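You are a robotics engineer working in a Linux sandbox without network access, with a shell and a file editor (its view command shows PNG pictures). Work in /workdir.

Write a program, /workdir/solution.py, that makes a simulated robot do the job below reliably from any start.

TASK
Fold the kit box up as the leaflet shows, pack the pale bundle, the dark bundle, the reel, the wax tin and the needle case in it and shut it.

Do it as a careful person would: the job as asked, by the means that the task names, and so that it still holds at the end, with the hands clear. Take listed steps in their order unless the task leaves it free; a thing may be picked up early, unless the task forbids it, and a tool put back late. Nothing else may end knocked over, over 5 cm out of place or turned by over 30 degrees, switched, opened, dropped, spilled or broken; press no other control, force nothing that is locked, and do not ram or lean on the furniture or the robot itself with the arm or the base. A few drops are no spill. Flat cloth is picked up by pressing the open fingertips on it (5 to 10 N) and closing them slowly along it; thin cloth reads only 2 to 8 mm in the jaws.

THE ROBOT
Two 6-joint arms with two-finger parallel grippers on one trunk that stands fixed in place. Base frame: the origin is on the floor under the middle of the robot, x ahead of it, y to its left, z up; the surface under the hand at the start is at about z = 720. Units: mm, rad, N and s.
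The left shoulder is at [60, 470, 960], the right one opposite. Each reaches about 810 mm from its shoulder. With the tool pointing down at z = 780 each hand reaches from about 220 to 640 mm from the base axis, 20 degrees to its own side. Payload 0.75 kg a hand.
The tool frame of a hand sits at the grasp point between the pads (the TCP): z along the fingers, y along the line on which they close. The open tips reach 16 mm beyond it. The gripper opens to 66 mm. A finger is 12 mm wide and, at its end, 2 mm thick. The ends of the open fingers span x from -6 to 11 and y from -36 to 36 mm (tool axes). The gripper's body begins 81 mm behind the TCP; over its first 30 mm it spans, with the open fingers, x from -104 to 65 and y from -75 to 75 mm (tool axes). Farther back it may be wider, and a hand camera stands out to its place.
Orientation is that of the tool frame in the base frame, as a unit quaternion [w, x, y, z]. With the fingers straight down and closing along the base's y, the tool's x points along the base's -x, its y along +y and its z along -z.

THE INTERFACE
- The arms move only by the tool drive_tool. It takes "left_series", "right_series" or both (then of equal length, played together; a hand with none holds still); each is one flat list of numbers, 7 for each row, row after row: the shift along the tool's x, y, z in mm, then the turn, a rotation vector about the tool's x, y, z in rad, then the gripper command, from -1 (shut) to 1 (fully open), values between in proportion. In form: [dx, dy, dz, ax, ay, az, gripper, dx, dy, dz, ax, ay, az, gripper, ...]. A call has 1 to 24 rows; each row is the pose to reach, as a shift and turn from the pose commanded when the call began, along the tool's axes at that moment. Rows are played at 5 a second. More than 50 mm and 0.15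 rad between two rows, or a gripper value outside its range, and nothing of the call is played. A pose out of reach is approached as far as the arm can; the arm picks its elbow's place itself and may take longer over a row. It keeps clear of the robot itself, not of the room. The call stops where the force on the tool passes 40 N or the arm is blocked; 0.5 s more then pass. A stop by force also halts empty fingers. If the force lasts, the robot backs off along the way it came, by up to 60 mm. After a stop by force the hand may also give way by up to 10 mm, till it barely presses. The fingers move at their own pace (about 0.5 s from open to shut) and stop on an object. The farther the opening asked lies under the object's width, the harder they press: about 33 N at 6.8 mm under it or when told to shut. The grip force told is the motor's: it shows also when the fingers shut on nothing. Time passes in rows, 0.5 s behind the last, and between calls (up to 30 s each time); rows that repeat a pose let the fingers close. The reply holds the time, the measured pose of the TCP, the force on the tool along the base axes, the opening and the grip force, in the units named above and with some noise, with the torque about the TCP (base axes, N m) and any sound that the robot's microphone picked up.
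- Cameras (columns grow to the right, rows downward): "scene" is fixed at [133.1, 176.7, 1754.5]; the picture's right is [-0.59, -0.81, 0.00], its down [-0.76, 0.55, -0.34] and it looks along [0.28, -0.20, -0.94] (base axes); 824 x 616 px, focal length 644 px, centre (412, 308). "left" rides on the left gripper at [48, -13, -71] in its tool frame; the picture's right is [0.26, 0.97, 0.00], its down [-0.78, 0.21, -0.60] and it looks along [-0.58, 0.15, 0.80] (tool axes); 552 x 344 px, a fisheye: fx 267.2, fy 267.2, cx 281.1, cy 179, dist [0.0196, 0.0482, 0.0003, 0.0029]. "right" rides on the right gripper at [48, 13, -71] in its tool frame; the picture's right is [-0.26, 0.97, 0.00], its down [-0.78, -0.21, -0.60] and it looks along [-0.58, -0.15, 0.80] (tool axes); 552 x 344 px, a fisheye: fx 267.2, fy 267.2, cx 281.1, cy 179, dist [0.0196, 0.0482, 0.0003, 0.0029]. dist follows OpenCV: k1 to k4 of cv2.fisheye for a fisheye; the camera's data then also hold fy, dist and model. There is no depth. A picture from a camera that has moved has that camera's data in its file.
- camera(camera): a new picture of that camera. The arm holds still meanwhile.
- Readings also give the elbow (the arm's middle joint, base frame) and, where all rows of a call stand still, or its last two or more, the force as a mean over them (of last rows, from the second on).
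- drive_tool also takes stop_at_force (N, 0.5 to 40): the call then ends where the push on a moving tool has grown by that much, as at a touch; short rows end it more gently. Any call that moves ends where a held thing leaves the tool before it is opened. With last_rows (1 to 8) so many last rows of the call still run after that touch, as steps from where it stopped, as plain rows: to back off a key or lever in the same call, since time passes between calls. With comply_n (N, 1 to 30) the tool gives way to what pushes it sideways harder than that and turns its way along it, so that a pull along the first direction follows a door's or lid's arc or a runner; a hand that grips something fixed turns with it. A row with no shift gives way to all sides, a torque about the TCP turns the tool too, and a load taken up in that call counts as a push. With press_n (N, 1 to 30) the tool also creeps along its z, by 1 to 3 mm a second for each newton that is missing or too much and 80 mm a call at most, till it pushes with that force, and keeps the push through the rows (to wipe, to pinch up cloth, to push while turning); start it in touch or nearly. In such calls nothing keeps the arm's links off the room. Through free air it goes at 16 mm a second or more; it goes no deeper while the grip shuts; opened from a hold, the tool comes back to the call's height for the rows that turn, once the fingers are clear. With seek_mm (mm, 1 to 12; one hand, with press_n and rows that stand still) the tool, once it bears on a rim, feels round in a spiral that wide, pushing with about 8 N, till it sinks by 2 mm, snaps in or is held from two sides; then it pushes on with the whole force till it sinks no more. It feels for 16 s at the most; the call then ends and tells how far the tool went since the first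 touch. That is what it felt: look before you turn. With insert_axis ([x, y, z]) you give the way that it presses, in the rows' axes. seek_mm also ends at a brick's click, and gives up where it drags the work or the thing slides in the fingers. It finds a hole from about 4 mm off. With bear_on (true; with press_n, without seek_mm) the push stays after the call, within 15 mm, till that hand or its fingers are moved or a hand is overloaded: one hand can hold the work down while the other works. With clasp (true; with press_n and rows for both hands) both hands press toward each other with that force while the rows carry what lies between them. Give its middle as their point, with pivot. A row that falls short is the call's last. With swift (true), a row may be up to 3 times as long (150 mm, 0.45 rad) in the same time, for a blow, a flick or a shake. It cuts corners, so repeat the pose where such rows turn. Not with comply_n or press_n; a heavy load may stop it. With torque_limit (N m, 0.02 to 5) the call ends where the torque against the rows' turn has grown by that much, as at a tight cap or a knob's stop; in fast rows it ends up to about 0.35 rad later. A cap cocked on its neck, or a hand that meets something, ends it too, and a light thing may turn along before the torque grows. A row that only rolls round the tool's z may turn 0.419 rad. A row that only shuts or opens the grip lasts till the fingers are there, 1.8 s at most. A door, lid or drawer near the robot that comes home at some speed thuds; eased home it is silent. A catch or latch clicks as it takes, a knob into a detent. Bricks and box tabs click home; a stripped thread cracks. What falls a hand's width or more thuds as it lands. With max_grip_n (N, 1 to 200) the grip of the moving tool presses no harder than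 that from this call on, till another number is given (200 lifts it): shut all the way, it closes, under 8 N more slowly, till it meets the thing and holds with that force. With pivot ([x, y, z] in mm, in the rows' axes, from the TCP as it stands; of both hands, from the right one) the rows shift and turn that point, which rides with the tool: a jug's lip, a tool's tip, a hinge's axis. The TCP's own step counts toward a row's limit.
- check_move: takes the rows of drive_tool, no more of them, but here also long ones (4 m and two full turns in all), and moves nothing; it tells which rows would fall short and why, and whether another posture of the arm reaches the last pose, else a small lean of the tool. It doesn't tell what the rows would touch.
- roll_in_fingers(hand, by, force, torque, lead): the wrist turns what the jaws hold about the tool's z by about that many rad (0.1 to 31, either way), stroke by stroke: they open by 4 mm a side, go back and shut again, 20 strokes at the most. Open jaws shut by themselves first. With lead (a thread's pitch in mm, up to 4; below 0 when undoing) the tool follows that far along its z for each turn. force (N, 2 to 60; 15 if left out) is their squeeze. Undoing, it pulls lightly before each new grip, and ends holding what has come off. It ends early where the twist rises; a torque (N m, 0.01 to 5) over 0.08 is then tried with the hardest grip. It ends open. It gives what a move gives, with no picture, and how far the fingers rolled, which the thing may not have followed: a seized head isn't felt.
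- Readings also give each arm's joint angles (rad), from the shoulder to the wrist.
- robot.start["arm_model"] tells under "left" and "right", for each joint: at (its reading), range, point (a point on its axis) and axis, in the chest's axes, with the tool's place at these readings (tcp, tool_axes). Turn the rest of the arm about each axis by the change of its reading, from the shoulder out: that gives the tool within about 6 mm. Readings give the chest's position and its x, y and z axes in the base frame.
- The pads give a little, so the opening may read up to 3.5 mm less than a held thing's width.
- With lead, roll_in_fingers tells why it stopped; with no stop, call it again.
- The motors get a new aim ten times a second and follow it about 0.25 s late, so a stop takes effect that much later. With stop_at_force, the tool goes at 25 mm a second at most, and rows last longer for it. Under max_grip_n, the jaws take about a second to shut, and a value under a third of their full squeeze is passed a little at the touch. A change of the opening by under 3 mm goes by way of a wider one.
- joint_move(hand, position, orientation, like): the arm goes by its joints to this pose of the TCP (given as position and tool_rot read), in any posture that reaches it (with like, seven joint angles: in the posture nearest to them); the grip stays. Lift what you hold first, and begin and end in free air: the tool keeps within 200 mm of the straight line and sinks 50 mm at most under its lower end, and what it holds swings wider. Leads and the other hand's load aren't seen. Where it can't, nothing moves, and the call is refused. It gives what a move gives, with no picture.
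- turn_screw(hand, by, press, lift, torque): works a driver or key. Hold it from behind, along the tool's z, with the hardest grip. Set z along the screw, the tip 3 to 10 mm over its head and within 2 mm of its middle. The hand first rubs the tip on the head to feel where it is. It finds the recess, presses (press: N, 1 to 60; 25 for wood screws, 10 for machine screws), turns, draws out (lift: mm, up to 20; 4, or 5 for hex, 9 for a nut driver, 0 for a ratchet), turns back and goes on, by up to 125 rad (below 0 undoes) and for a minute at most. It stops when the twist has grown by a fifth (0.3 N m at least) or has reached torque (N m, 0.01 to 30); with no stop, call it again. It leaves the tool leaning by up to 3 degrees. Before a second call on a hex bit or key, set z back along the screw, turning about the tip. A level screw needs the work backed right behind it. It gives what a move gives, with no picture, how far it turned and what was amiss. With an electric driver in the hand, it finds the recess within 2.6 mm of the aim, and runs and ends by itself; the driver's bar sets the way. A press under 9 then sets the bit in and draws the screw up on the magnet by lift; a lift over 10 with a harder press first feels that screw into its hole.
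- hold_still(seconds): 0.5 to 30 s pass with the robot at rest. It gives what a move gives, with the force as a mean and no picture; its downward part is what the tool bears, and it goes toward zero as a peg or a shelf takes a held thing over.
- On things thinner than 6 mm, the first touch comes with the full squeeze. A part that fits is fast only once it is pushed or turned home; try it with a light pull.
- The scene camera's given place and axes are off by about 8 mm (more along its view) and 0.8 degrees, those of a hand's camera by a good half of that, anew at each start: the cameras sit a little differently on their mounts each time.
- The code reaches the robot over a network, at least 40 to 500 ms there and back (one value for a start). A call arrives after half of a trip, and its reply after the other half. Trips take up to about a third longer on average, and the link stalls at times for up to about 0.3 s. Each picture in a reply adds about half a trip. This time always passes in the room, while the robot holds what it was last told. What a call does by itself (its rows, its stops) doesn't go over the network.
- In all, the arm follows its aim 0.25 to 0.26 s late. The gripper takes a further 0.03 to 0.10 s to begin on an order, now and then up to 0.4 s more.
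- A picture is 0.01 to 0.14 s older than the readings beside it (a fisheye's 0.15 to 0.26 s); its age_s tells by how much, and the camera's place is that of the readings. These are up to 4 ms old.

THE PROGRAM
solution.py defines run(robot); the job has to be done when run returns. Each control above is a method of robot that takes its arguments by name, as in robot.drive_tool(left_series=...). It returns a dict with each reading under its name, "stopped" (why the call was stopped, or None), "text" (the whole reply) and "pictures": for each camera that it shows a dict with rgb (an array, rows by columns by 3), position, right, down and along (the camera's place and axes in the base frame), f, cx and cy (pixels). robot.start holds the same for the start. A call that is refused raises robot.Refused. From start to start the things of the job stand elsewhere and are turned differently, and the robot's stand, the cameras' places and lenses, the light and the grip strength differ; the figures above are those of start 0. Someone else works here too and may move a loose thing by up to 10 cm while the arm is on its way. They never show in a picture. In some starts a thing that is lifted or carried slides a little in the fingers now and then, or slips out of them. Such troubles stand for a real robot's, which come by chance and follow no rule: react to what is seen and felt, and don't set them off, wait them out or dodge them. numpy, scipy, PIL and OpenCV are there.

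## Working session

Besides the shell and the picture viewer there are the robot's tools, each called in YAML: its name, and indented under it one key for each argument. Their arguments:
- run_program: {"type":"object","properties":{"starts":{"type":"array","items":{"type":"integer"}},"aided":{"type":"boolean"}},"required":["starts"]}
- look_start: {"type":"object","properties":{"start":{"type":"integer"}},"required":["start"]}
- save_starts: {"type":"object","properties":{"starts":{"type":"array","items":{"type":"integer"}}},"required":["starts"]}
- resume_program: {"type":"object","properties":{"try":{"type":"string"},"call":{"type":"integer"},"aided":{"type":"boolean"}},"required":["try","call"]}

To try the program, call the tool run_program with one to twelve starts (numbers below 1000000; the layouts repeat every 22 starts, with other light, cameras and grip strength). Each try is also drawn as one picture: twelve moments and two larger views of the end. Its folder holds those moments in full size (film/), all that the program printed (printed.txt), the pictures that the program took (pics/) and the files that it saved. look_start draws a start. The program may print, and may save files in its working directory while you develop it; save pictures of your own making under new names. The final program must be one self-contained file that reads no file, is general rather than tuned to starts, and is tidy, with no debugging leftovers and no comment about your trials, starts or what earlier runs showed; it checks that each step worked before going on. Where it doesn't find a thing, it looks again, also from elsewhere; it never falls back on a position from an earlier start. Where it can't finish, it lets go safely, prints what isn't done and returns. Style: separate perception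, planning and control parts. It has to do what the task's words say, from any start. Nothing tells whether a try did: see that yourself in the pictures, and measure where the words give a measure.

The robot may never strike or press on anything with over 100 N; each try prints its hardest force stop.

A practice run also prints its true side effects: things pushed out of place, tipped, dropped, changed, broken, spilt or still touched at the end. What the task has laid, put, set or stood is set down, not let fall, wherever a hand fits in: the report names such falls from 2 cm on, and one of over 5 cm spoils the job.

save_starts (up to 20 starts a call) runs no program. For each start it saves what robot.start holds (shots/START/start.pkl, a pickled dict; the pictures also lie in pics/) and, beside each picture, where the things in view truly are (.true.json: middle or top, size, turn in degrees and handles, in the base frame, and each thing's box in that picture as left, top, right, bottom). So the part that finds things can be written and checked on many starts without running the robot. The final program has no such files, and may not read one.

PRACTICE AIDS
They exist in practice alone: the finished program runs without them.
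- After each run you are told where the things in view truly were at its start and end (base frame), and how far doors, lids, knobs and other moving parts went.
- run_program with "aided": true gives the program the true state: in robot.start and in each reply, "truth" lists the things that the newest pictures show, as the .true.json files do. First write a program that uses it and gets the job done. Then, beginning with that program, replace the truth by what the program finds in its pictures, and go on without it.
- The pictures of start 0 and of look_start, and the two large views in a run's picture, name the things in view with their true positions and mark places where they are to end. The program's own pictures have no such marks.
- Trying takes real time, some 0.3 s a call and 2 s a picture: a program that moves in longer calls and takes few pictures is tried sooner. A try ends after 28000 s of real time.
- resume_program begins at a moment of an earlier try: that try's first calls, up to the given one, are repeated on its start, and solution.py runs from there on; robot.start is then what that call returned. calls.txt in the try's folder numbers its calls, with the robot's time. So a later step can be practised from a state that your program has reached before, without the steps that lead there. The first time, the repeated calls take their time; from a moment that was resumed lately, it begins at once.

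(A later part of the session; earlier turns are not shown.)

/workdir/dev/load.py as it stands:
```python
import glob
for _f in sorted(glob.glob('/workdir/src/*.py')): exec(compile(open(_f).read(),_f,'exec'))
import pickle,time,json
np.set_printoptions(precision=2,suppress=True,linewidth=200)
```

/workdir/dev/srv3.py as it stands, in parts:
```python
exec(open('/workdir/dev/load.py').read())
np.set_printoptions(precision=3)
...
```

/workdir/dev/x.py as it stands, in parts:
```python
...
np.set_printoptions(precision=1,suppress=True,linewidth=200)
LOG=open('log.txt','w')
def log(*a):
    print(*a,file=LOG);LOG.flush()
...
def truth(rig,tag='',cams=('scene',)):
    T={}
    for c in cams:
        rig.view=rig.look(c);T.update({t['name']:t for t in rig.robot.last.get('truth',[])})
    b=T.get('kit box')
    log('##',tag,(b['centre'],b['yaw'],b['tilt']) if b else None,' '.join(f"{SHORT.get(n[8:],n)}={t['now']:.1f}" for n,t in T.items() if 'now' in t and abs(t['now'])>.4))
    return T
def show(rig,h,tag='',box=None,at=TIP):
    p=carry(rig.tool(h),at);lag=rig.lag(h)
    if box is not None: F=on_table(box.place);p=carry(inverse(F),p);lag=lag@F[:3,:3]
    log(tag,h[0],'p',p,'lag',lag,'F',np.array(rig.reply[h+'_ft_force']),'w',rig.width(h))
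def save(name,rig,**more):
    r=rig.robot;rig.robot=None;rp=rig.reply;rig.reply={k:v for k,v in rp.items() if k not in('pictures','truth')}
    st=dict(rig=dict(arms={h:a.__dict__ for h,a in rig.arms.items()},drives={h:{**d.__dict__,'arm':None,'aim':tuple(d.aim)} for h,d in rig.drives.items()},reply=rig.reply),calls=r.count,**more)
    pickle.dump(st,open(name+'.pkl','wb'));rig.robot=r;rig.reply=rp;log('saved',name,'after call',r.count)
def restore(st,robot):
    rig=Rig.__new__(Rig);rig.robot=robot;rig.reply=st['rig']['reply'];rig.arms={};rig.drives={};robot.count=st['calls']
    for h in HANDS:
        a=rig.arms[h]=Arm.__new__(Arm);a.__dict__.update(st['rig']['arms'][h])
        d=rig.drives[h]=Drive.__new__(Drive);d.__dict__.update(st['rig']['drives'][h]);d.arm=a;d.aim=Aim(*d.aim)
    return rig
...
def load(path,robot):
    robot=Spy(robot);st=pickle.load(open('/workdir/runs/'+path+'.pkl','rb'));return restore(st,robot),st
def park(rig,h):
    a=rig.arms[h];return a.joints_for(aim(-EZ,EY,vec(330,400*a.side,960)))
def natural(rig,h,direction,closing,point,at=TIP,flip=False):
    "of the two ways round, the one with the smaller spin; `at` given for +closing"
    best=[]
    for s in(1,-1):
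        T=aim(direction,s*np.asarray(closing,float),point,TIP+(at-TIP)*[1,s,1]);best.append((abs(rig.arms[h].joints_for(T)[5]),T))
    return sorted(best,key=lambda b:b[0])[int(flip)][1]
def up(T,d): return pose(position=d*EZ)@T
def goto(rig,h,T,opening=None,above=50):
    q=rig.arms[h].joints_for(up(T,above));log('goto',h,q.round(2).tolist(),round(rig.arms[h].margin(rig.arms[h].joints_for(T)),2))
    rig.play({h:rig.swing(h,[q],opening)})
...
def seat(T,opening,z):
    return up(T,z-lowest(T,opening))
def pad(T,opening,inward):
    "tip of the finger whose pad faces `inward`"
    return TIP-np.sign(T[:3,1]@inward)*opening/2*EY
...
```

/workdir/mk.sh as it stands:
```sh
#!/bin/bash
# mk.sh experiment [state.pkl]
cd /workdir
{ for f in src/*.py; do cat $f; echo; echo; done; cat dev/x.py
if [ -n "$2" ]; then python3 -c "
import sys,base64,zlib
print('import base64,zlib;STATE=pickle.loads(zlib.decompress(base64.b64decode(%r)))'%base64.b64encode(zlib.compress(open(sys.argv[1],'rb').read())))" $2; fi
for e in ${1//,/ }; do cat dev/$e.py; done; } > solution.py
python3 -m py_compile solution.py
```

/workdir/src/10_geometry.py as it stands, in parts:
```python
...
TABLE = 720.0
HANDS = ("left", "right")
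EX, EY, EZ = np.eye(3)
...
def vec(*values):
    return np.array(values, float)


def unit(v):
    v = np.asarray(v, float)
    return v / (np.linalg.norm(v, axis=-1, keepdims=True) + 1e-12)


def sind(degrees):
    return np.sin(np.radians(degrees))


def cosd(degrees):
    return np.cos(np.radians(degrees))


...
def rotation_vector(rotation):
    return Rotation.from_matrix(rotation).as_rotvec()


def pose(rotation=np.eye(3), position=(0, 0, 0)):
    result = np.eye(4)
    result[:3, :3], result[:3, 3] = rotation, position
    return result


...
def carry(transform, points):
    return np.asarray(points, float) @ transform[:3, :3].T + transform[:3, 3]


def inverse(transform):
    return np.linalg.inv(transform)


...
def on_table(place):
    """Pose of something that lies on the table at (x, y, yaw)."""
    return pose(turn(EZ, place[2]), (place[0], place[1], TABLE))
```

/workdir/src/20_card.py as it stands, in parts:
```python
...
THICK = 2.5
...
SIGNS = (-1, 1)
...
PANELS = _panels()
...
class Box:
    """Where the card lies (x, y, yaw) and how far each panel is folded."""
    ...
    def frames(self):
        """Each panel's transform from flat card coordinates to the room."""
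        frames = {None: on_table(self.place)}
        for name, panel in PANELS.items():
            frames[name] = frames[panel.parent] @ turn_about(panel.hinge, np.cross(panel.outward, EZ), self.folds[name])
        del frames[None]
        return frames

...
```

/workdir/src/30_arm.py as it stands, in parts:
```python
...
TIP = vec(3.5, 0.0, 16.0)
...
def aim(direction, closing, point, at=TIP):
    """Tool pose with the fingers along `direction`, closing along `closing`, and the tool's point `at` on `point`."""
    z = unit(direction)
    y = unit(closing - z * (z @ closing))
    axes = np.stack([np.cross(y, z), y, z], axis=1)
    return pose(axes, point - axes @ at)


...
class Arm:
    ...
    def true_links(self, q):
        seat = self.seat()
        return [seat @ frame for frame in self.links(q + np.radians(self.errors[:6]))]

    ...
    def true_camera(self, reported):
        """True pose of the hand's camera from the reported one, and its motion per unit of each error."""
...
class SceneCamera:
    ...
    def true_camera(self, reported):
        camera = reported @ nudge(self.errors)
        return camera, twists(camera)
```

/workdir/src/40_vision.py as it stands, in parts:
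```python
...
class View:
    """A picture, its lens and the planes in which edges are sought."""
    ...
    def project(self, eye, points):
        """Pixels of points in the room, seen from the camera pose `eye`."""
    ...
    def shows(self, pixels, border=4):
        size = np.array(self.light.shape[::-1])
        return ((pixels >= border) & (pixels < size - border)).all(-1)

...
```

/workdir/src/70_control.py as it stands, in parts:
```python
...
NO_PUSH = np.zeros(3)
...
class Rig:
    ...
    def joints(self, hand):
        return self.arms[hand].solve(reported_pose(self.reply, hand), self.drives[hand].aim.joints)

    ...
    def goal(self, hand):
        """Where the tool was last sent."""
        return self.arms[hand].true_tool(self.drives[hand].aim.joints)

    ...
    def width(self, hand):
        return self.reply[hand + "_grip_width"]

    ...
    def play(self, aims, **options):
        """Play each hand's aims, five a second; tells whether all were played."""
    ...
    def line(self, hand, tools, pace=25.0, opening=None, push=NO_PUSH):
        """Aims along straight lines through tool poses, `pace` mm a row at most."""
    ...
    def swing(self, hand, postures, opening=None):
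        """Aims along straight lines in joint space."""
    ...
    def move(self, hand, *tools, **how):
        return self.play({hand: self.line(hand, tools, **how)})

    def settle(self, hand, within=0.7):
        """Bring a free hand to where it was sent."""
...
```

View /workdir/runs/014_start15/film.png

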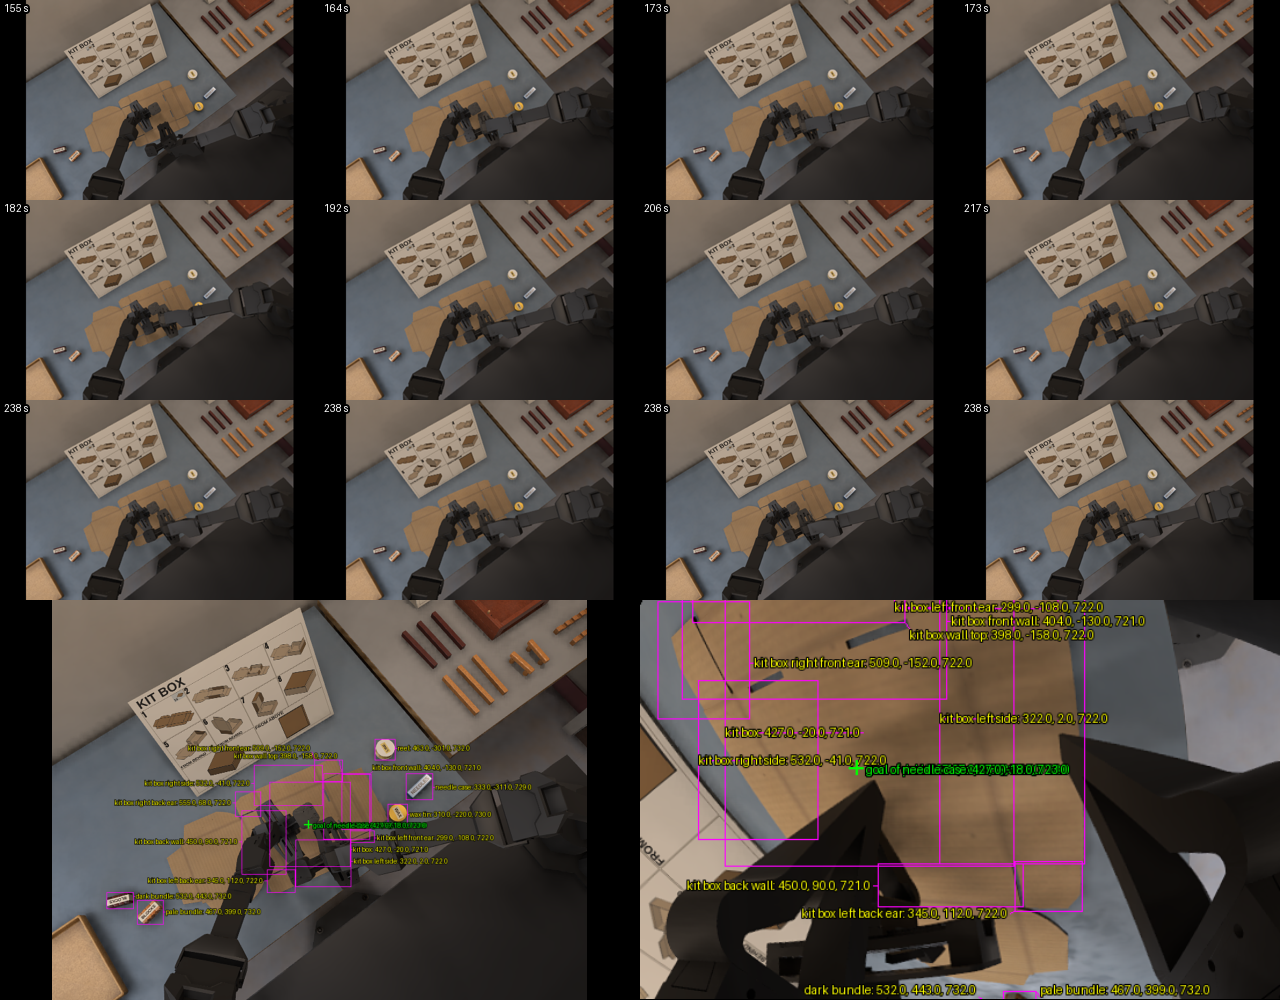

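```bash
cd /workdir; cat > dev/e8.py <<'E'
def run(robot):
    rig,st=load('009_start15/cal',robot);box=Box(st['place']);F=on_table(box.place);B=lambda *p:carry(F,vec(*p));D=lambda *d:F[:3,:3]@vec(*d)
    h='right';d=10;y=-20;b=25
    def tool(ang,gap=0,extra=0):
        I=B(-81.5+d,y,2.5);E=B(-81.5-(51.5+gap)*cosd(ang),y,51.5*sind(ang)-extra);c=unit(I-E);w=D(0,1,0);n=np.cross(w,c);n*=-np.sign(n[2])
        T=natural(rig,h,n*cosd(b)+w*sind(b),c,(I+E)/2)
        return pose(position=-n*4.75*sind(b))@T
    T=tool(0,4.5,.3);goto(rig,h,T,66);rig.move(h,up(T,8));rig.settle(h);show(rig,h,'hover',box)
    rig.move(h,T,pace=3,push=-4*EZ);rig.move(h,T,T,push=-18*EZ);show(rig,h,'down',box);truth(rig,'down',('right',))
    save('s0',rig,place=box.place)
    E=tool(0,0,.3)
    rig.play({h:[a._replace(opening=0) for a in rig.line(h,[E]*6,push=-18*EZ)]},max_grip_n=10);show(rig,h,'shut',box);log(rig.reply['right_finger_force']);truth(rig,'shut',('right',))
    for ang in(10,20,30,40,50):
        rig.move(h,tool(ang),pace=3,push=-12*EZ);show(rig,h,ang,box);log(np.degrees(rotation_vector(rig.tool(h)[:3,:3]@rig.goal(h)[:3,:3].T)),rig.reply['right_moment'],rig.reply['right_finger_force']);A=truth(rig,ang,('right',))
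        if A['kit box left side']['now']<3: break
    rig.move(h,rig.goal(h),rig.goal(h),opening=66,push=-5*EZ);truth(rig,'open',('right',))
    rig.move(h,up(rig.goal(h),40));truth(rig,'free',('right','scene'))
    save('s1',rig,place=box.place)
E
./mk.sh e8
```

```text
(no output)
```

resume_program:
  try: "009_start15"
  call: 67
  aided: true

```text
start 15: the program ran to its end; ended at 162 s after 26 calls; force stops 0; side effects: none; picture: runs/015_start15/film.png
truly, at the start (base frame, mm): kit box middle [423.0, -22.0, 721.0], turned -12.0 degrees; pale bundle middle [467.0, 399.0, 732.0], turned -169.0 degrees; kit box inside top [423.0, -20.0, 723.0], turned -12.0 degrees; dark bundle middle [532.0, 443.0, 732.0], turned -21.0 degrees; reel middle [463.0, -301.0, 732.0], turned -7.0 degrees; wax tin middle [310.0, -220.0, 730.0], turned 170.0 degrees; needle case middle [333.0, -311.0, 729.0], turned -82.0 degrees; kit box wall top middle [393.0, -160.0, 721.0], turned to -0.0 degrees (shut 90.0, open 0.0); kit box inner wall middle [388.0, -188.0, 721.0], turned to -0.0 degrees (shut 90.0, open 0.0); kit box front wall middle [399.0, -132.0, 721.0], turned to -0.0 degrees (shut 90.0, open 0.0); kit box left front ear middle [295.0, -110.0, 721.0], turned to -0.0 degrees (shut 90.0, open 0.0); kit box right front ear middle [504.0, -154.0, 721.0], turned to -0.0 degrees (shut 90.0, open 0.0); kit box left lid wing middle [374.0, 216.0, 721.0], turned to 0.0 degrees (shut 90.0, open 0.0); kit box left back ear middle [341.0, 110.0, 721.0], turned to 0.0 degrees (shut 90.0, open 0.0); kit box lid middle [468.0, 192.0, 721.0], turned to 0.0 degrees (shut 90.0, open 0.0); kit box back wall middle [446.0, 88.0, 721.0], turned to -0.0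 degrees (shut 90.0, open 0.0)
truly, at the end (base frame, mm): kit box middle [429.0, -20.0, 721.0], turned -12.0 degrees; pale bundle middle [467.0, 399.0, 732.0], turned -169.0 degrees; kit box inside top [430.0, -18.0, 723.0], turned -12.0 degrees; dark bundle middle [532.0, 443.0, 732.0], turned -21.0 degrees; reel middle [463.0, -301.0, 732.0], turned -7.0 degrees; wax tin middle [308.0, -225.0, 730.0], turned 173.0 degrees; needle case middle [333.0, -311.0, 729.0], turned -82.0 degrees; kit box left side middle [325.0, 3.0, 724.0], turned to 6.2 degrees (shut 90.0, open 0.0); kit box left front ear middle [301.0, -107.0, 724.0], turned to 0.0 degrees (shut 90.0, open 0.0); kit box front wall middle [406.0, -130.0, 722.0], turned to 0.3 degrees (shut 90.0, open 0.0); kit box wall top middle [399.0, -158.0, 722.0], turned to 0.0 degrees (shut 90.0, open 0.0); kit box left back ear middle [349.0, 112.0, 724.0], turned to 0.0 degrees (shut 90.0, open 0.0); kit box inner wall middle [393.0, -186.0, 722.0], turned to -0.0 degrees (shut 90.0, open 0.0); kit box back wall middle [453.0, 90.0, 721.0], turned to -0.0 degrees (shut 90.0, open 0.0); kit box right side middle [534.0, -43.0, 722.0], turned to -0.0 degrees (shut 90.0, open 0.0); kit box right front ear middle [510.0, -153.0, 722.0], turned to 0.0 degrees (shut 90.0, open 0.0)
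truly, parts that move: kit box wall top turns from 90 (shut) to 0 (open) degrees: -0 at the start, -0 to -0 on the way, 0 at the end; kit box inner wall turns from 90 (shut) to 0 (open) degrees: -0 at the start, -0 to -0 on the way, -0 at the end; kit box front wall turns from 90 (shut) to 0 (open) degrees: -0 at the start, -0 to 0.3 on the way, 0.3 at the end; kit box left front ear turns from 90 (shut) to 0 (open) degrees: -0 at the start, -0 to -0 on the way, 0 at the end; kit box right front ear turns from 90 (shut) to 0 (open) degrees: -0 at the start, -0 to -0 on the way, 0 at the end; kit box left lid wing turns from 90 (shut) to 0 (open) degrees: 0 at the start, 0 to 0 on the way, 0 at the end; kit box left back ear turns from 90 (shut) to 0 (open) degrees: 0 at the start, 0 to 0 on the way, 0 at the end; kit box lid turns from 90 (shut) to 0 (open) degrees: 0 at the start, 0 to 0 on the way, 0 at the end
```

```bash
cd /workdir; cat runs/015_*/log.txt
```

```text
goto right [1.01, 0.77, 1.57, 0.3, 0.37, -0.62] 0.07
hover r p [-104.5  -20.5   11. ] lag [ 0.1 -0.5 -0.1] F [-2.9 -1.7  0. ] w 66.1
down r p [-105.2  -22.4    3.2] lag [-0.6 -2.4  0. ] F [-1.9 -4.2 20.8] w 65.8
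## down ([423.0, -22.0, 721.0], -12.0, 0) 
saved s0 after call 76
shut r p [-103.1  -22.5    3.2] lag [-0.7 -2.5  0.1] F [-1.1 -2.  24.3] w 59.6
10.1
## shut ([422.0, -21.0, 721.0], -12.0, 0) 
10 r p [-102.4  -22.2    7.3] lag [-0.8 -2.2 -0.4] F [-7.8 -9.2 19.4] w 59.4
[-0.2 -0.4  1. ] [-0.23, -0.8, -0.19] 10.0
## 10 ([422.0, -21.0, 721.0], -12.0, 0) sL=9.7
20 r p [-101.4  -21.6   11.6] lag [-1.2 -1.6 -0.4] F [-7.4 -9.4 16.9] w 58.0
[-0.3 -0.8  1.3] [-0.12, -0.62, -0.15] 9.1
## 20 ([423.0, -21.0, 721.0], -12.0, 0) sL=18.9
30 r p [-98.  -20.5  13.4] lag [-0.  -0.5 -2.5] F [-4.6 -4.1 12. ] w 43.7
[-0.2 -1.3  1.2] [-0.01, -0.25, 0.04] 0.0
## 30 ([421.0, -21.0, 721.0], -12.0, 0) sL=6.2
40 r p [-93.9 -28.    5.1] lag [  1.2  -8.  -14.4] F [-6.3 -5.5  5.8] w 0.0
[-1.8 -0.8 -0.1] [-0.01, -0.23, -0.05] 0.2
## 40 ([411.0, -24.0, 721.0], -13.0, 0) sL=6.2
50 r p [-92.8 -29.8   5.3] lag [ -1.   -9.8 -17.2] F [-8.4 -6.5  4.9] w 0.0
[-2.4 -1.   0.5] [-0.07, -0.22, -0.04] 0.2
## 50 ([411.0, -25.0, 721.0], -13.0, 0) sL=6.2
## open ([426.0, -19.0, 721.0], -13.0, 0) sL=6.2
## free ([429.0, -20.0, 721.0], -12.0, 0) sL=6.2
saved s1 after call 93
```

```bash
cd /workdir; cat >> dev/x.py <<'E'
def hand_spheres(side,o):
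    S=[]
    for s in SIGNS:
        for d,n in((2,3),(7,3),(14,3),(24,3),(37,2),(54,2),(76,2)):
            r=(2+.33*min(d,80))/2+.5
            S+=[(x,s*(o/2+.09*d+r-.5),16-d,r) for x in np.linspace(-1.25-.36*min(d,60)+r,8.25+.2*d-r,n)]
    S+=[(x,y,-96,16) for x in(-10,10) for y in(-60,-40,-20,0,20,40,60)]
    S+=[(0,0,z,31) for z in(-125,-150,-175,-200)]
    S+=[(x,y,z,16) for x,z in((-90,-112),(-72,-120),(-95,-128),(-45,-125)) for y in(-8,8)]
    S+=[(54,-13*side,-78,16),(36,-13*side,-92,12)]
    return np.array(S,float)
NFING=36
def body(arm,q,o):
    f=arm.true_links(q);S=hand_spheres(arm.side,o);P=carry(f[-1],S[:,:3])
    fore=np.linspace(f[4][:3,3],f[2][:3,3],9)[1:]
    return np.r_[P,fore],np.r_[S[:,3],[32]*8]
def gap_hands(a,b): return (np.linalg.norm(a[0][:,None]-b[0],axis=2)-a[1][:,None]-b[1]).min()
def gap_card(a,box,names=None,skip=0):
    out={}
    for n,f in box.frames().items():
        if names and n not in names: continue
        L=carry(inverse(f),a[0][skip:]);O=PANELS[n].outline;E=np.roll(O,-1,0)-O;R=L[:,None,:2]-O
        inside=(E[:,0]*R[...,1]>=E[:,1]*R[...,0]).all(1);t=np.clip((R*E).sum(2)/(E*E).sum(1),0,1)
        d=np.where(inside,0,np.linalg.norm(R-t[...,None]*E,axis=2).min(1))
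        out[n]=(np.hypot(d,L[:,2]-1.25)-1.25-a[1][skip:]).min()
    return out
def gaps(rig):
    b={h:body(rig.arms[h],rig.drives[h].aim.joints,rig.drives[h].aim.opening) for h in HANDS}
    return round(gap_hands(b['left'],b['right']))
E
cat > dev/off.py <<'E'
exec(open('/workdir/dev/load.py').read())
exec(open('/workdir/dev/x.py').read().replace("open('log.txt','w')","__import__('sys').stdout"))
import glob
def picture(f):
    p=json.load(open(f[:-3]+'json'));p['rgb']=cv2.imread(f)[...,::-1].copy();return p
class Dummy: count=0
def state(path):
    st=pickle.load(open('/workdir/runs/'+path+'.pkl','rb'));return restore(st,Dummy()),st
E
cat > dev/t1.py <<'E'
exec(open('/workdir/dev/off.py').read())
_,c=state('009_start15/cal');sc=SceneCamera();sc.errors=c['scene'];ims=[]
for run in('010','015'):
    rig,st=state(run+'_start15/s1');f=sorted(glob.glob(f'/workdir/runs/{run}_start15/pics/*scene.png'))[-1];v=View('scene',picture(f));eye=sc.true_camera(v.reported)[0]
    k=3;im=cv2.convertScaleAbs(cv2.resize(cv2.imread(f),None,fx=k,fy=k,interpolation=cv2.INTER_CUBIC),alpha=2)
    for h in HANDS:
        P,R=body(rig.arms[h],rig.joints(h),rig.width(h));px=v.project(eye,P);z=(P-eye[:3,3])@eye[:3,2]
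        m=np.zeros(im.shape[:2],np.uint8)
        for p,r,d in zip(px,R,z): cv2.circle(m,tuple(((p+.5)*k).astype(int)),int(r*v.lens['f']/d*k),255,-1)
        cv2.drawContours(im,cv2.findContours(m,cv2.RETR_LIST,cv2.CHAIN_APPROX_NONE)[0],-1,(0,255,0),1)
    ims.append(im[310*k:530*k,290*k:560*k])
cv2.imwrite('/workdir/tmp/a.png',np.hstack(ims))
rig,st=state('014_start15/s1');print(gaps(rig))
E
python3 dev/t1.py
```

```text
-7
```

View /workdir/tmp/a.png

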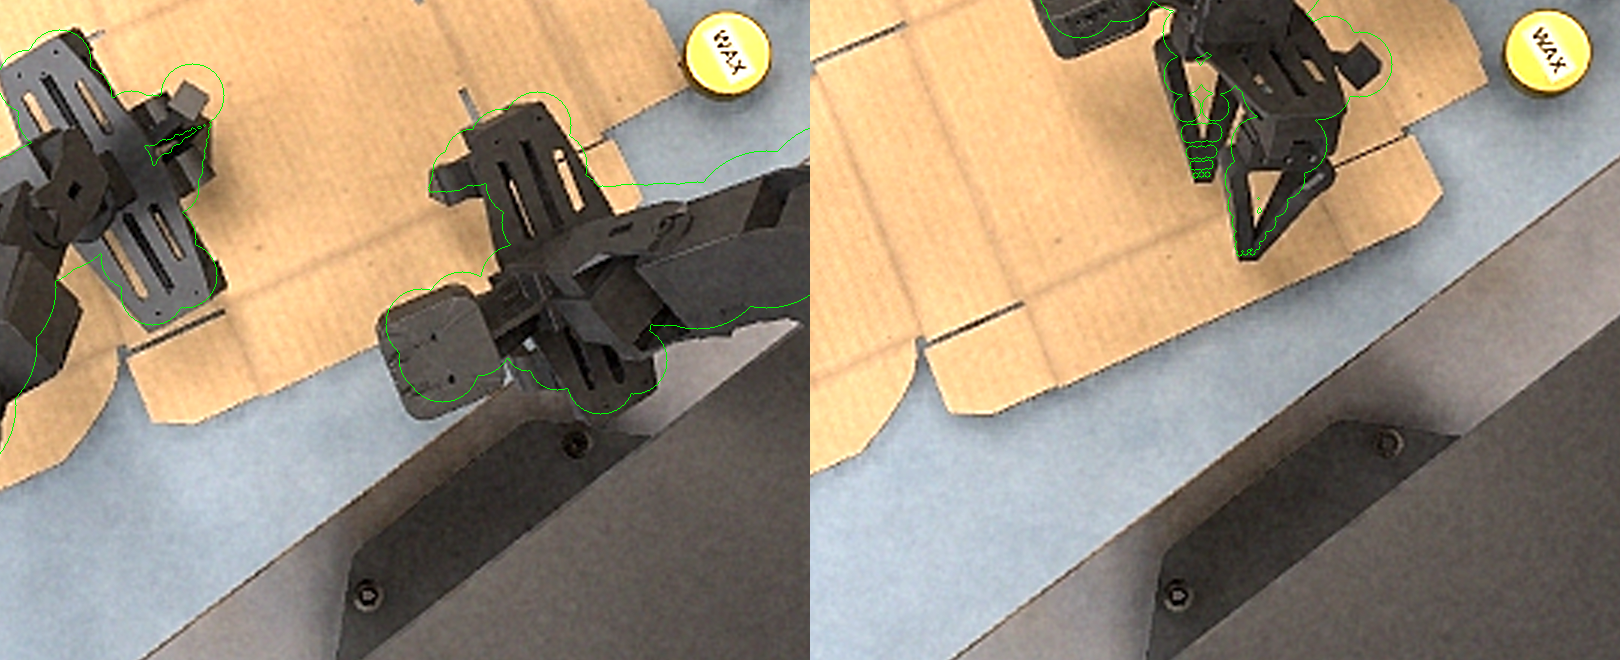

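```bash
cd /workdir; sed -i 's/S+=\[(x,y,z,16) for x,z in((-90,-112),(-72,-120),(-95,-128),(-45,-125)) for y in(-8,8)\]/S+=[(x,y,z,17) for x,z in((-90,-108),(-72,-118),(-97,-122),(-45,-125)) for y in(-11,11)]/; s/(54,-13\*side,-78,16)/(54,-13*side,-78,13)/; s/for y in(-60,-40,-20,0,20,40,60)/for y in(-64,-42,-21,0,21,42,64)/' dev/x.py
cat >> dev/x.py <<'E'
def retrack(rig,box,st0,T):
    "box place from truth, shifted into the calibrated frame"
    d=st0['place']-st0['true_place'];b=T['kit box'];p=vec(*b['centre'][:2],b['yaw'])
    ax=[t['axis'] for n,t in T.items() if n in('kit box front wall','kit box back wall','kit box wall top')]
    box.place[:]=p+d
    F=on_table(box.place);return (lambda *p:carry(F,vec(*p))),(lambda *d:F[:3,:3]@vec(*d))
CAL=pickle.load(open('/workdir/runs/009_start15/cal.pkl','rb'))
E
cat > dev/e9.py <<'E'
def run(robot):
    rig,st=load('015_start15/s1',robot);box=Box(st['place']);B,D=retrack(rig,box,CAL,truth(rig,'',('right',)))
    h='right';at=TIP-33*EY
    def tool(r,ang,a=25,b=28,y=-55):
        return natural(rig,h,D(np.tan(np.radians(a)),np.tan(np.radians(b)),-1),D(cosd(a),0,sind(a)),B(-81.5-r*cosd(ang),y,r*sind(ang)+1.25),at)
    T=seat(tool(58,0,20,10),66,TABLE+.7);p=pad(T,66,D(1,0,0));goto(rig,h,T,66);rig.move(h,up(T,8))
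    hold=seat(natural(rig,'left',D(.2,-.65,-1),D(1,0,0),B(0,68,0)),0,TABLE+THICK)
    goto(rig,'left',hold,0);rig.move('left',up(hold,8));rig.settle('left')
    rig.move('left',hold,pace=4,push=-3*EZ);rig.move('left',hold,hold,hold,push=-20*EZ);show(rig,'left','press',box)
    rig.settle(h);rig.move(h,T,pace=3,push=NO_PUSH);show(rig,h,'down',box,p);log('gap',gaps(rig))
    rig.move(h,seat(tool(44,0,20,10),66,TABLE+.7),pace=3,push=1*D(1,0,0));show(rig,h,'under',box,p);truth(rig,'under',('right',))
    ang=0
    for top in(40,70,95,115,135):
        while ang<top:
            ang=min(top,ang+15);rig.move(h,tool(42,ang,20,10+min(ang,60)/4),pace=4,push=2*D(sind(ang),0,cosd(ang)))
        show(rig,h,ang,box,p);log('gap',gaps(rig));truth(rig,ang,('right',))
        ang=max(top-45,5);rig.move(h,tool(44,(ang+top)/2,20,25),tool(44,ang,20,10+min(ang,60)/4),pace=4);truth(rig,'release',('right',))
    rig.robot.hold_still(seconds=20);truth(rig,'wait',('right','scene'))
    save('s1',rig,place=box.place)
E
./mk.sh e9
```

```text
(no output)
```

resume_program:
  try: "015_start15"
  call: 93
  aided: true

```text
start 15: the program ran to its end; ended at 249 s after 59 calls; force stops 0; side effects: kit box is still touched; picture: runs/016_start15/film.png
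truly, at the start (base frame, mm): kit box middle [423.0, -22.0, 721.0], turned -12.0 degrees; pale bundle middle [467.0, 399.0, 732.0], turned -169.0 degrees; kit box inside top [423.0, -20.0, 723.0], turned -12.0 degrees; dark bundle middle [532.0, 443.0, 732.0], turned -21.0 degrees; reel middle [463.0, -301.0, 732.0], turned -7.0 degrees; wax tin middle [310.0, -220.0, 730.0], turned 170.0 degrees; needle case middle [333.0, -311.0, 729.0], turned -82.0 degrees; kit box wall top middle [393.0, -160.0, 721.0], turned to -0.0 degrees (shut 90.0, open 0.0); kit box inner wall middle [388.0, -188.0, 721.0], turned to -0.0 degrees (shut 90.0, open 0.0); kit box front wall middle [399.0, -132.0, 721.0], turned to -0.0 degrees (shut 90.0, open 0.0); kit box left front ear middle [295.0, -110.0, 721.0], turned to -0.0 degrees (shut 90.0, open 0.0); kit box right front ear middle [504.0, -154.0, 721.0], turned to -0.0 degrees (shut 90.0, open 0.0); kit box left lid wing middle [374.0, 216.0, 721.0], turned to 0.0 degrees (shut 90.0, open 0.0); kit box left back ear middle [341.0, 110.0, 721.0], turned to 0.0 degrees (shut 90.0, open 0.0); kit box lid middle [468.0, 192.0, 721.0], turned to 0.0 degrees (shut 90.0, open 0.0); kit box back wall middle [446.0, 88.0, 721.0], turned to -0.0 degrees (shut 90.0, open 0.0)
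truly, at the end (base frame, mm): kit box middle [439.0, -21.0, 721.0], turned -8.0 degrees; pale bundle middle [467.0, 399.0, 732.0], turned -169.0 degrees; kit box inside top [440.0, -19.0, 723.0], turned -8.0 degrees; dark bundle middle [532.0, 443.0, 732.0], turned -21.0 degrees; reel middle [463.0, -301.0, 732.0], turned -7.0 degrees; needle case middle [333.0, -311.0, 729.0], turned -82.0 degrees; kit box back wall middle [456.0, 90.0, 721.0], turned to 0.1 degrees (shut 90.0, open 0.0); kit box left front ear middle [319.0, -117.0, 731.0], turned to 0.0 degrees (shut 90.0, open 0.0); kit box left side middle [335.0, -5.0, 731.0], turned to 21.2 degrees (shut 90.0, open 0.0); kit box left back ear middle [352.0, 105.0, 731.0], turned to 0.7 degrees (shut 90.0, open 0.0); kit box front wall middle [423.0, -132.0, 722.0], turned to 0.2 degrees (shut 90.0, open 0.0); kit box right back ear middle [561.0, 74.0, 722.0], turned to 1.4 degrees (shut 90.0, open 0.0); kit box wall top middle [419.0, -160.0, 722.0], turned to 0.0 degrees (shut 90.0, open 0.0); kit box right side middle [545.0, -36.0, 722.0], turned to 0.1 degrees (shut 90.0, open 0.0); kit box lid middle [471.0, 196.0, 722.0], turned to -0.1 degrees (shut 90.0, open 0.0); kit box inner wall middle [415.0, -188.0, 722.0], turned to -0.0 degrees (shut 90.0, open 0.0)
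truly, parts that move: kit box wall top turns from 90 (shut) to 0 (open) degrees: -0 at the start, -0 to -0 on the way, 0 at the end; kit box inner wall turns from 90 (shut) to 0 (open) degrees: -0 at the start, -0 to -0 on the way, -0 at the end; kit box front wall turns from 90 (shut) to 0 (open) degrees: -0 at the start, -0 to 0.3 on the way, 0.2 at the end; kit box left front ear turns from 90 (shut) to 0 (open) degrees: -0 at the start, -0 to -0 on the way, 0 at the end; kit box right front ear turns from 90 (shut) to 0 (open) degrees: -0 at the start, -0 to -0 on the way, 0 at the end; kit box left lid wing turns from 90 (shut) to 0 (open) degrees: 0 at the start, 0 to 0 on the way, 0 at the end; kit box left back ear turns from 90 (shut) to 0 (open) degrees: 0 at the start, 0 to 0.7 on the way, 0.7 at the end; kit box lid turns from 90 (shut) to 0 (open) degrees: 0 at the start, -0.1 to 0 on the way, -0.1 at the end
```

```bash
cd /workdir; cat runs/016_*/log.txt
```

```text
##  ([429.0, -20.0, 721.0], -12.0, 0) sL=6.2
goto right [1.17, 0.76, 1.53, -0.49, 0.66, 0.13] 0.36
goto left [-0.64, 0.93, 1.32, -0.85, 0.63, -1.45] 0.31
press l p [ 1.  68.   5.5] lag [1.  0.  0.1] F [-4.2  3.1 22.7] w 0.0
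down r p [-138.1  -56.7    1.8] lag [ 1.3 -1.6 -0.1] F [-3.4 -7.1  4. ] w 66.1
gap 97
under r p [-129.2  -56.     1.5] lag [-3.7 -0.8 -0.6] F [-5.2 -5.3  4.6] w 66.1
## under ([430.0, -21.0, 721.0], -12.0, 0) sL=6.7
40 r p [-123.6  -54.6   24.3] lag [-9.9  1.  -4. ] F [  0.6  12.  -10.6] w 66.1
gap 124
## 40 ([431.0, -22.0, 725.0], -12.0, 2) back=2.4 sL=25.7 beL=0.7 beR=2.3
## release ([432.0, -22.0, 721.0], -12.0, 0) sL=9.0 beL=0.7 beR=1.4
70 r p [-102.4  -57.3   36.9] lag [-6.5 -1.7 -3.9] F [-3.1  2.2 -6.5] w 66.1
gap 122
## 70 ([439.0, -20.0, 721.0], -8.0, 0) sL=48.8 beL=0.7 beR=1.4
## release ([439.0, -20.0, 721.0], -8.0, 0) sL=21.3 beL=0.7 beR=1.4
95 r p [-70.  -59.2  43.4] lag [ 7.8 -4.5  0.3] F [-4.6 -5.8  3.9] w 66.1
gap 118
## 95 ([439.0, -20.0, 721.0], -8.0, 0) sL=21.3 beL=0.7 beR=1.4
## release ([439.0, -20.0, 721.0], -8.0, 0) sL=21.2 beL=0.7 beR=1.4
115 r p [-57.6 -60.2  38.2] lag [ 6.2 -5.5 -1.1] F [-4.8 -6.8  4.1] w 66.1
gap 116
## 115 ([439.0, -20.0, 721.0], -8.0, 0) sL=21.2 beL=0.7 beR=1.4
## release ([439.0, -20.0, 721.0], -8.0, 0) sL=21.2 beL=0.7 beR=1.4
135 r p [-47.6 -60.4  29. ] lag [ 4.2 -5.7 -2. ] F [-5.5 -5.8  4.3] w 66.1
gap 106
## 135 ([439.0, -20.0, 721.0], -8.0, 0) sL=21.2 beL=0.7 beR=1.4
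## release ([439.0, -21.0, 721.0], -8.0, 0) sL=21.2 beL=0.7 beR=1.4
## wait ([439.0, -21.0, 721.0], -8.0, 0) sL=21.2 beL=0.7 beR=1.4
saved s1 after call 152
```

```bash
cd /workdir; cat > dev/e10.py <<'E'
def run(robot):
    rig,st=load('016_start15/s1',robot);box=Box(st['place']);T=truth(rig,'',('right',));B,D=retrack(rig,box,CAL,T)
    rig.move('left',up(rig.goal('left'),60));rig.play({'left':rig.swing('left',[park(rig,'left')],66)})
    h='right';y=-10;b=22;rig.move(h,up(rig.goal(h),40))
    def tool(phi,o,d=4,z=2.5):
        I=B(-81.5+d,y,z);c=D(cosd(phi),0,-sind(phi));w=D(0,1,0);n=D(-sind(phi),0,-cosd(phi))
        return pose(position=-n*4.75*sind(b))@natural(rig,h,n*cosd(b)+w*sind(b),c,I-c*o/2)
    def grip(T,o,push,n=6,**k): rig.play({h:[a._replace(opening=o) for a in rig.line(h,[T]*n,push=push*EZ)]},**k)
    for k in range(3):
        th=T['kit box left side']['now']
        if th>48: break
        o=51.5*cosd(th)+4;G=tool(0,o+8,6)
        rig.move(h,up(G,10),opening=o+8);rig.settle(h);rig.move(h,G,pace=3,push=-12*EZ);show(rig,h,'down',box)
        grip(tool(0,o),0,-12,max_grip_n=15);show(rig,h,'shut',box);truth(rig,'shut',('right',))
        for phi in(15,30,40):
            rig.move(h,tool(phi,rig.width(h)+1),pace=4,push=-10*EZ);show(rig,h,phi,box);truth(rig,phi,('right',))
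        rig.move(h,tool(15,rig.width(h)+1),pace=4,push=-10*EZ);grip(tool(10,66,10),66,-5,3);rig.move(h,up(tool(0,66),20));T=truth(rig,'release',('right',));B,D=retrack(rig,box,CAL,T)
    save('s0',rig,place=box.place)
    def clamp(th,r=12,o=0):
        n=D(cosd(th),0,-sind(th));w=D(0,1,0)
        return natural(rig,h,n*cosd(b)+w*sind(b),D(sind(th),0,cosd(th)),B(-81.5,y,1.25)-n*r)
    rig.move(h,clamp(65),opening=50);grip(clamp(65),0,-2,max_grip_n=30);show(rig,h,'clamp',box);truth(rig,'clamp',('right',))
    for top,wait in((90,0),(90,15),(110,0),(130,0),(140,0)):
        rig.move(h,*[clamp(t) for t in(top-20,top-10,top)],pace=6,push=-4*EZ);show(rig,h,top,box);truth(rig,top,('right',))
        if wait: rig.robot.hold_still(seconds=wait)
        rig.move(h,clamp(top-12),clamp(top-25),pace=6,push=-2*EZ);grip(clamp(top-25),50,0,4);truth(rig,'release',('right',))
        if top<140: grip(clamp(top-25),0,-2)
    rig.robot.hold_still(seconds=20);truth(rig,'wait',('right','scene'))
    save('s1',rig,place=box.place)
E
./mk.sh e10
```

```text
(no output)
```

resume_program:
  try: "016_start15"
  call: 152
  aided: true

```text
start 15: the program ran to its end; ended at 396 s after 88 calls; force stops 0; side effects: kit box left side is still touched; picture: runs/017_start15/film.png
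truly, at the start (base frame, mm): kit box middle [423.0, -22.0, 721.0], turned -12.0 degrees; pale bundle middle [467.0, 399.0, 732.0], turned -169.0 degrees; kit box inside top [423.0, -20.0, 723.0], turned -12.0 degrees; dark bundle middle [532.0, 443.0, 732.0], turned -21.0 degrees; reel middle [463.0, -301.0, 732.0], turned -7.0 degrees; wax tin middle [310.0, -220.0, 730.0], turned 170.0 degrees; needle case middle [333.0, -311.0, 729.0], turned -82.0 degrees; kit box wall top middle [393.0, -160.0, 721.0], turned to -0.0 degrees (shut 90.0, open 0.0); kit box inner wall middle [388.0, -188.0, 721.0], turned to -0.0 degrees (shut 90.0, open 0.0); kit box front wall middle [399.0, -132.0, 721.0], turned to -0.0 degrees (shut 90.0, open 0.0); kit box left front ear middle [295.0, -110.0, 721.0], turned to -0.0 degrees (shut 90.0, open 0.0); kit box right front ear middle [504.0, -154.0, 721.0], turned to -0.0 degrees (shut 90.0, open 0.0); kit box left lid wing middle [374.0, 216.0, 721.0], turned to 0.0 degrees (shut 90.0, open 0.0); kit box left back ear middle [341.0, 110.0, 721.0], turned to 0.0 degrees (shut 90.0, open 0.0); kit box lid middle [468.0, 192.0, 721.0], turned to 0.0 degrees (shut 90.0, open 0.0); kit box back wall middle [446.0, 88.0, 721.0], turned to -0.0 degrees (shut 90.0, open 0.0)
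truly, at the end (base frame, mm): kit box middle [465.0, -15.0, 721.0], turned -5.0 degrees; pale bundle middle [467.0, 399.0, 732.0], turned -169.0 degrees; kit box inside top [465.0, -13.0, 723.0], turned -5.0 degrees; dark bundle middle [532.0, 443.0, 732.0], turned -21.0 degrees; reel middle [463.0, -301.0, 732.0], turned -7.0 degrees; wax tin middle [308.0, -225.0, 730.0], turned 173.0 degrees; needle case middle [333.0, -311.0, 729.0], turned -82.0 degrees; kit box left side middle [377.0, -7.0, 746.0], turned to 73.5 degrees (shut 90.0, open 0.0); kit box left front ear middle [366.0, -119.0, 746.0], turned to -0.1 degrees (shut 90.0, open 0.0); kit box left back ear middle [388.0, 105.0, 746.0], turned to 0.2 degrees (shut 90.0, open 0.0); kit box front wall middle [454.0, -127.0, 722.0], turned to 0.2 degrees (shut 90.0, open 0.0); kit box back wall middle [476.0, 97.0, 722.0], turned to 0.0 degrees (shut 90.0, open 0.0); kit box wall top middle [452.0, -156.0, 722.0], turned to -0.0 degrees (shut 90.0, open 0.0); kit box inner wall middle [449.0, -184.0, 722.0], turned to -0.0 degrees (shut 90.0, open 0.0); kit box right side middle [572.0, -25.0, 722.0], turned to 0.5 degrees (shut 90.0, open 0.0); kit box right front ear middle [561.0, -137.0, 722.0], turned to 0.3 degrees (shut 90.0, open 0.0)
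truly, parts that move: kit box wall top turns from 90 (shut) to 0 (open) degrees: -0 at the start, -0 to -0 on the way, -0 at the end; kit box inner wall turns from 90 (shut) to 0 (open) degrees: -0 at the start, -0 to -0 on the way, -0 at the end; kit box front wall turns from 90 (shut) to 0 (open) degrees: -0 at the start, -0 to 0.3 on the way, 0.2 at the end; kit box left front ear turns from 90 (shut) to 0 (open) degrees: -0 at the start, -0.1 to -0 on the way, -0.1 at the end; kit box right front ear turns from 90 (shut) to 0 (open) degrees: -0 at the start, -0 to 0.3 on the way, 0.3 at the end; kit box left lid wing turns from 90 (shut) to 0 (open) degrees: 0 at the start, 0 to 0.1 on the way, 0.1 at the end; kit box left back ear turns from 90 (shut) to 0 (open) degrees: 0 at the start, 0 to 0.7 on the way, 0.2 at the end; kit box lid turns from 90 (shut) to 0 (open) degrees: 0 at the start, -0.1 to 0 on the way, -0 at the end
```

```bash
cd /workdir; cat runs/017_*/log.txt
```

```text
##  ([439.0, -21.0, 721.0], -8.0, 0) sL=21.2 beL=0.7 beR=1.4
down r p [-105.7  -12.5    4.4] lag [-0.2 -2.5  0.1] F [-4.  -5.  18.8] w 59.4
shut r p [-106.7  -11.8    4.2] lag [-3.2 -1.8 -0. ] F [-4.5 -6.1 17.5] w 52.4
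## shut ([436.0, -15.0, 721.0], -8.0, 0) sL=19.6 beL=0.7
15 r p [-107.3  -10.6   10.3] lag [-4.4 -0.6 -0.8] F [-7.5 -9.3 15.9] w 45.9
## 15 ([437.0, -16.0, 721.0], -9.0, 0) sL=34.1 beL=0.7
30 r p [-103.    -8.4   16.3] lag [-6.   1.6  0.6] F [-11.1 -10.7  18.3] w 45.1
## 30 ([438.0, -15.0, 721.0], -10.0, 0) sL=49.7 beL=0.7 beR=1.2
40 r p [-99.8  -7.9  19.2] lag [-5.8  2.1  0.6] F [-11.1 -10.1  20.4] w 44.8
## 40 ([439.0, -14.0, 721.0], -10.0, 0) sL=59.2 beL=0.7 beR=1.2
## release ([444.0, -16.0, 721.0], -9.0, 0) sL=28.1 beL=0.7
down r p [-105.1  -12.     4.2] lag [-0.9 -2.  -0.1] F [ -8.  -10.4  17.7] w 56.3
shut r p [-103.6  -10.3    4.5] lag [-1.3 -0.3  0.2] F [-0.9 -3.4 18. ] w 41.2
## shut ([444.0, -15.0, 721.0], -9.0, 0) sL=30.8 beL=0.7
15 r p [-101.7  -10.    10.1] lag [-4.3  0.   0.4] F [ -9.5 -10.4  18. ] w 40.9
## 15 ([444.0, -15.0, 721.0], -9.0, 0) sL=45.6 beL=0.7
30 r p [-98.5  -9.2  15. ] lag [-3.7  0.8  0.5] F [-9.7 -9.6 18. ] w 40.3
## 30 ([444.0, -15.0, 721.0], -9.0, 0) sL=61.0 beL=0.7 beR=1.2
40 r p [-95.3  -8.9  17.9] lag [-3.2  1.1  0.8] F [-5.3 -5.3 16.9] w 39.5
## 40 ([445.0, -15.0, 721.0], -9.0, 0) sL=71.8 beL=0.7 beR=1.2
## release ([448.0, -16.0, 722.0], -9.0, 0) sL=36.3 beL=0.7
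down r p [-103.4  -12.6    4. ] lag [-1.2 -2.6 -0.3] F [ -5.6 -10.2  21.8] w 52.4
shut r p [-90.3 -11.8   4.4] lag [10.  -1.8  0.1] F [ 0.6 -1.9  7.9] w 11.8
## shut ([444.0, -16.0, 721.0], -9.0, 0) sL=75.4 beL=0.7 beR=1.1
15 r p [-86.5 -10.6   4.7] lag [-3.3 -0.6 -1.2] F [ -9.9 -10.4  16.6] w 2.8
## 15 ([443.0, -14.0, 721.0], -9.0, 0) sL=98.9 beL=0.7 beR=1.1
30 r p [-83.9  -8.5   4.5] lag [-5.7  1.5 -0.5] F [-10.8  -9.5  18.6] w 2.5
## 30 ([445.0, -12.0, 721.0], -9.0, 0) sL=113.3 beL=0.7 beR=1.1
40 r p [-82.6  -7.6   4.7] lag [-4.9  2.4 -0.3] F [-12.2 -10.5  19.2] w 2.8
## 40 ([446.0, -12.0, 721.0], -9.0, 0) sL=122.1 beL=0.7 beR=1.1
## release ([457.0, -14.0, 722.0], -7.0, 0) sL=65.2 beL=0.7
saved s0 after call 204
clamp r p [-87.2  -9.   11.4] lag [-0.6  1.  -0.8] F [-1.3 -1.9  7.5] w 2.0
## clamp ([456.0, -14.0, 721.0], -7.0, 0) sL=64.4 beL=0.7
90 r p [-81.7  -9.6  12.7] lag [-0.2  0.4 -0.5] F [-5.8 -7.4  7.3] w 2.0
## 90 ([457.0, -14.0, 721.0], -6.0, 0) sL=89.1 beL=0.7 beR=1.0
## release ([458.0, -16.0, 722.0], -8.0, 0) sL=64.9 beL=0.7 beR=1.0
90 r p [-81.7 -10.1  12.3] lag [-0.2 -0.1 -0.9] F [-5.7 -7.3  7.3] w 2.2
## 90 ([457.0, -16.0, 721.0], -7.0, 0) sL=88.7 beL=0.7 beR=1.0
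## release ([455.0, -17.0, 721.0], -8.0, 0) sL=64.6 beL=0.7 beR=1.0
110 r p [-77.4  -9.2  11.5] lag [-0.   0.8 -1.1] F [-7.7 -7.6  7.7] w 2.2
## 110 ([458.0, -16.0, 721.0], -7.0, 0) sL=108.7 beL=0.7 beR=1.0
## release ([456.0, -18.0, 722.0], -7.0, 0) sL=65.4 beL=0.7 beR=1.0
130 r p [-74.3  -8.6  10.6] lag [-0.5  1.4  0.1] F [-11.   -9.5  11.9] w 2.0
## 130 ([457.0, -15.0, 721.0], -7.0, 0) sL=129.1 beL=0.5 beR=1.0
## release ([461.0, -16.0, 721.0], -6.0, 0) sL=70.0 beR=1.0
   !! 233 drive_tool ['right hand out of reach, approached as far as the arm can: row 10 (row 10: joint 2 at its end (1 is at the shoulder); short by 4.0 mm and 0.07 rad)']
140 r p [-73.2  -9.7  11.2] lag [0. 0. 0.] F [-11.2  -7.7   9. ] w 2.2
## 140 ([457.0, -16.0, 721.0], -7.0, 0) sL=131.4 sR=0.5 beR=0.9
## release ([465.0, -15.0, 721.0], -5.0, 0) sL=73.5 sR=0.5 beR=0.9
## wait ([465.0, -15.0, 721.0], -5.0, 0) sL=73.5 sR=0.5 beR=0.9
saved s1 after call 240
```

```bash
cd /workdir; cat > dev/t2.py <<'E'
exec(open('/workdir/dev/off.py').read())
rig,c=state('009_start15/cal');ims=[];sc=SceneCamera();sc.errors=c['scene']
fs=sorted(glob.glob('/workdir/runs/009_start15/pics/*t.png'))[2:]
best=[]
for f in fs:
    h='left' if 'left' in f else 'right';v=View(h,picture(f));eye=rig.arms[h].true_camera(v.reported)[0]
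    P=np.array([(170,y,800) for y in range(-300,301,30)],float);ok=v.shows(v.project(eye,P))&((P-eye[:3,3])@eye[:3,2]>0)
    best.append((ok.sum(),f,v,eye))
best.sort(key=lambda b:-b[0])
for n,f,v,eye in best[:4]:
    im=cv2.convertScaleAbs(cv2.imread(f),alpha=1.8)
    for (x,z),col in(((200,720),(0,255,0)),((170,833),(0,0,255)),((170,880),(255,0,0))):
        P=np.array([(x,y,z) for y in range(-500,501,20)],float);P=P[(P-eye[:3,3])@eye[:3,2]>10]
        for p in v.project(eye,P): cv2.circle(im,tuple(p.astype(int)),1,col,-1)
    ims.append(im);print(f,eye[:3,3])
cv2.imwrite('/workdir/tmp/a.png',np.vstack([np.hstack(ims[:2]),np.hstack(ims[2:])]))
for s in range(22):
    T=json.load(open(f'/workdir/shots/{s}/pics/000_scene.true.json'))['things']
    print(s,[(t['name'],t.get('centre'),t.get('size'),t.get('yaw')) for t in T if 'leaf' in t['name'] or t['name'] in('kit box',)])
E
python3 dev/t2.py | cut -c1-200 | head -8
```

```text
/workdir/runs/009_start15/pics/022_left.png [540.  100.3 930. ]
/workdir/runs/009_start15/pics/074_right.png [ 480.1 -152.9  925.9]
/workdir/runs/009_start15/pics/064_right.png [ 478.7 -211.8  977.7]
/workdir/runs/009_start15/pics/032_left.png [490.2 180.6 890.2]
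0 [('kit box', [362.0, -8.0, 721.0], [163.0, 173.0, 3.0], -29.0)]
1 [('kit box', [451.0, 12.0, 721.0], [163.0, 173.0, 3.0], 11.0)]
2 [('kit box', [466.0, 5.0, 721.0], [163.0, 173.0, 3.0], 14.0)]
3 [('kit box', [433.0, -83.0, 721.0], [163.0, 173.0, 3.0], 22.0)]
```

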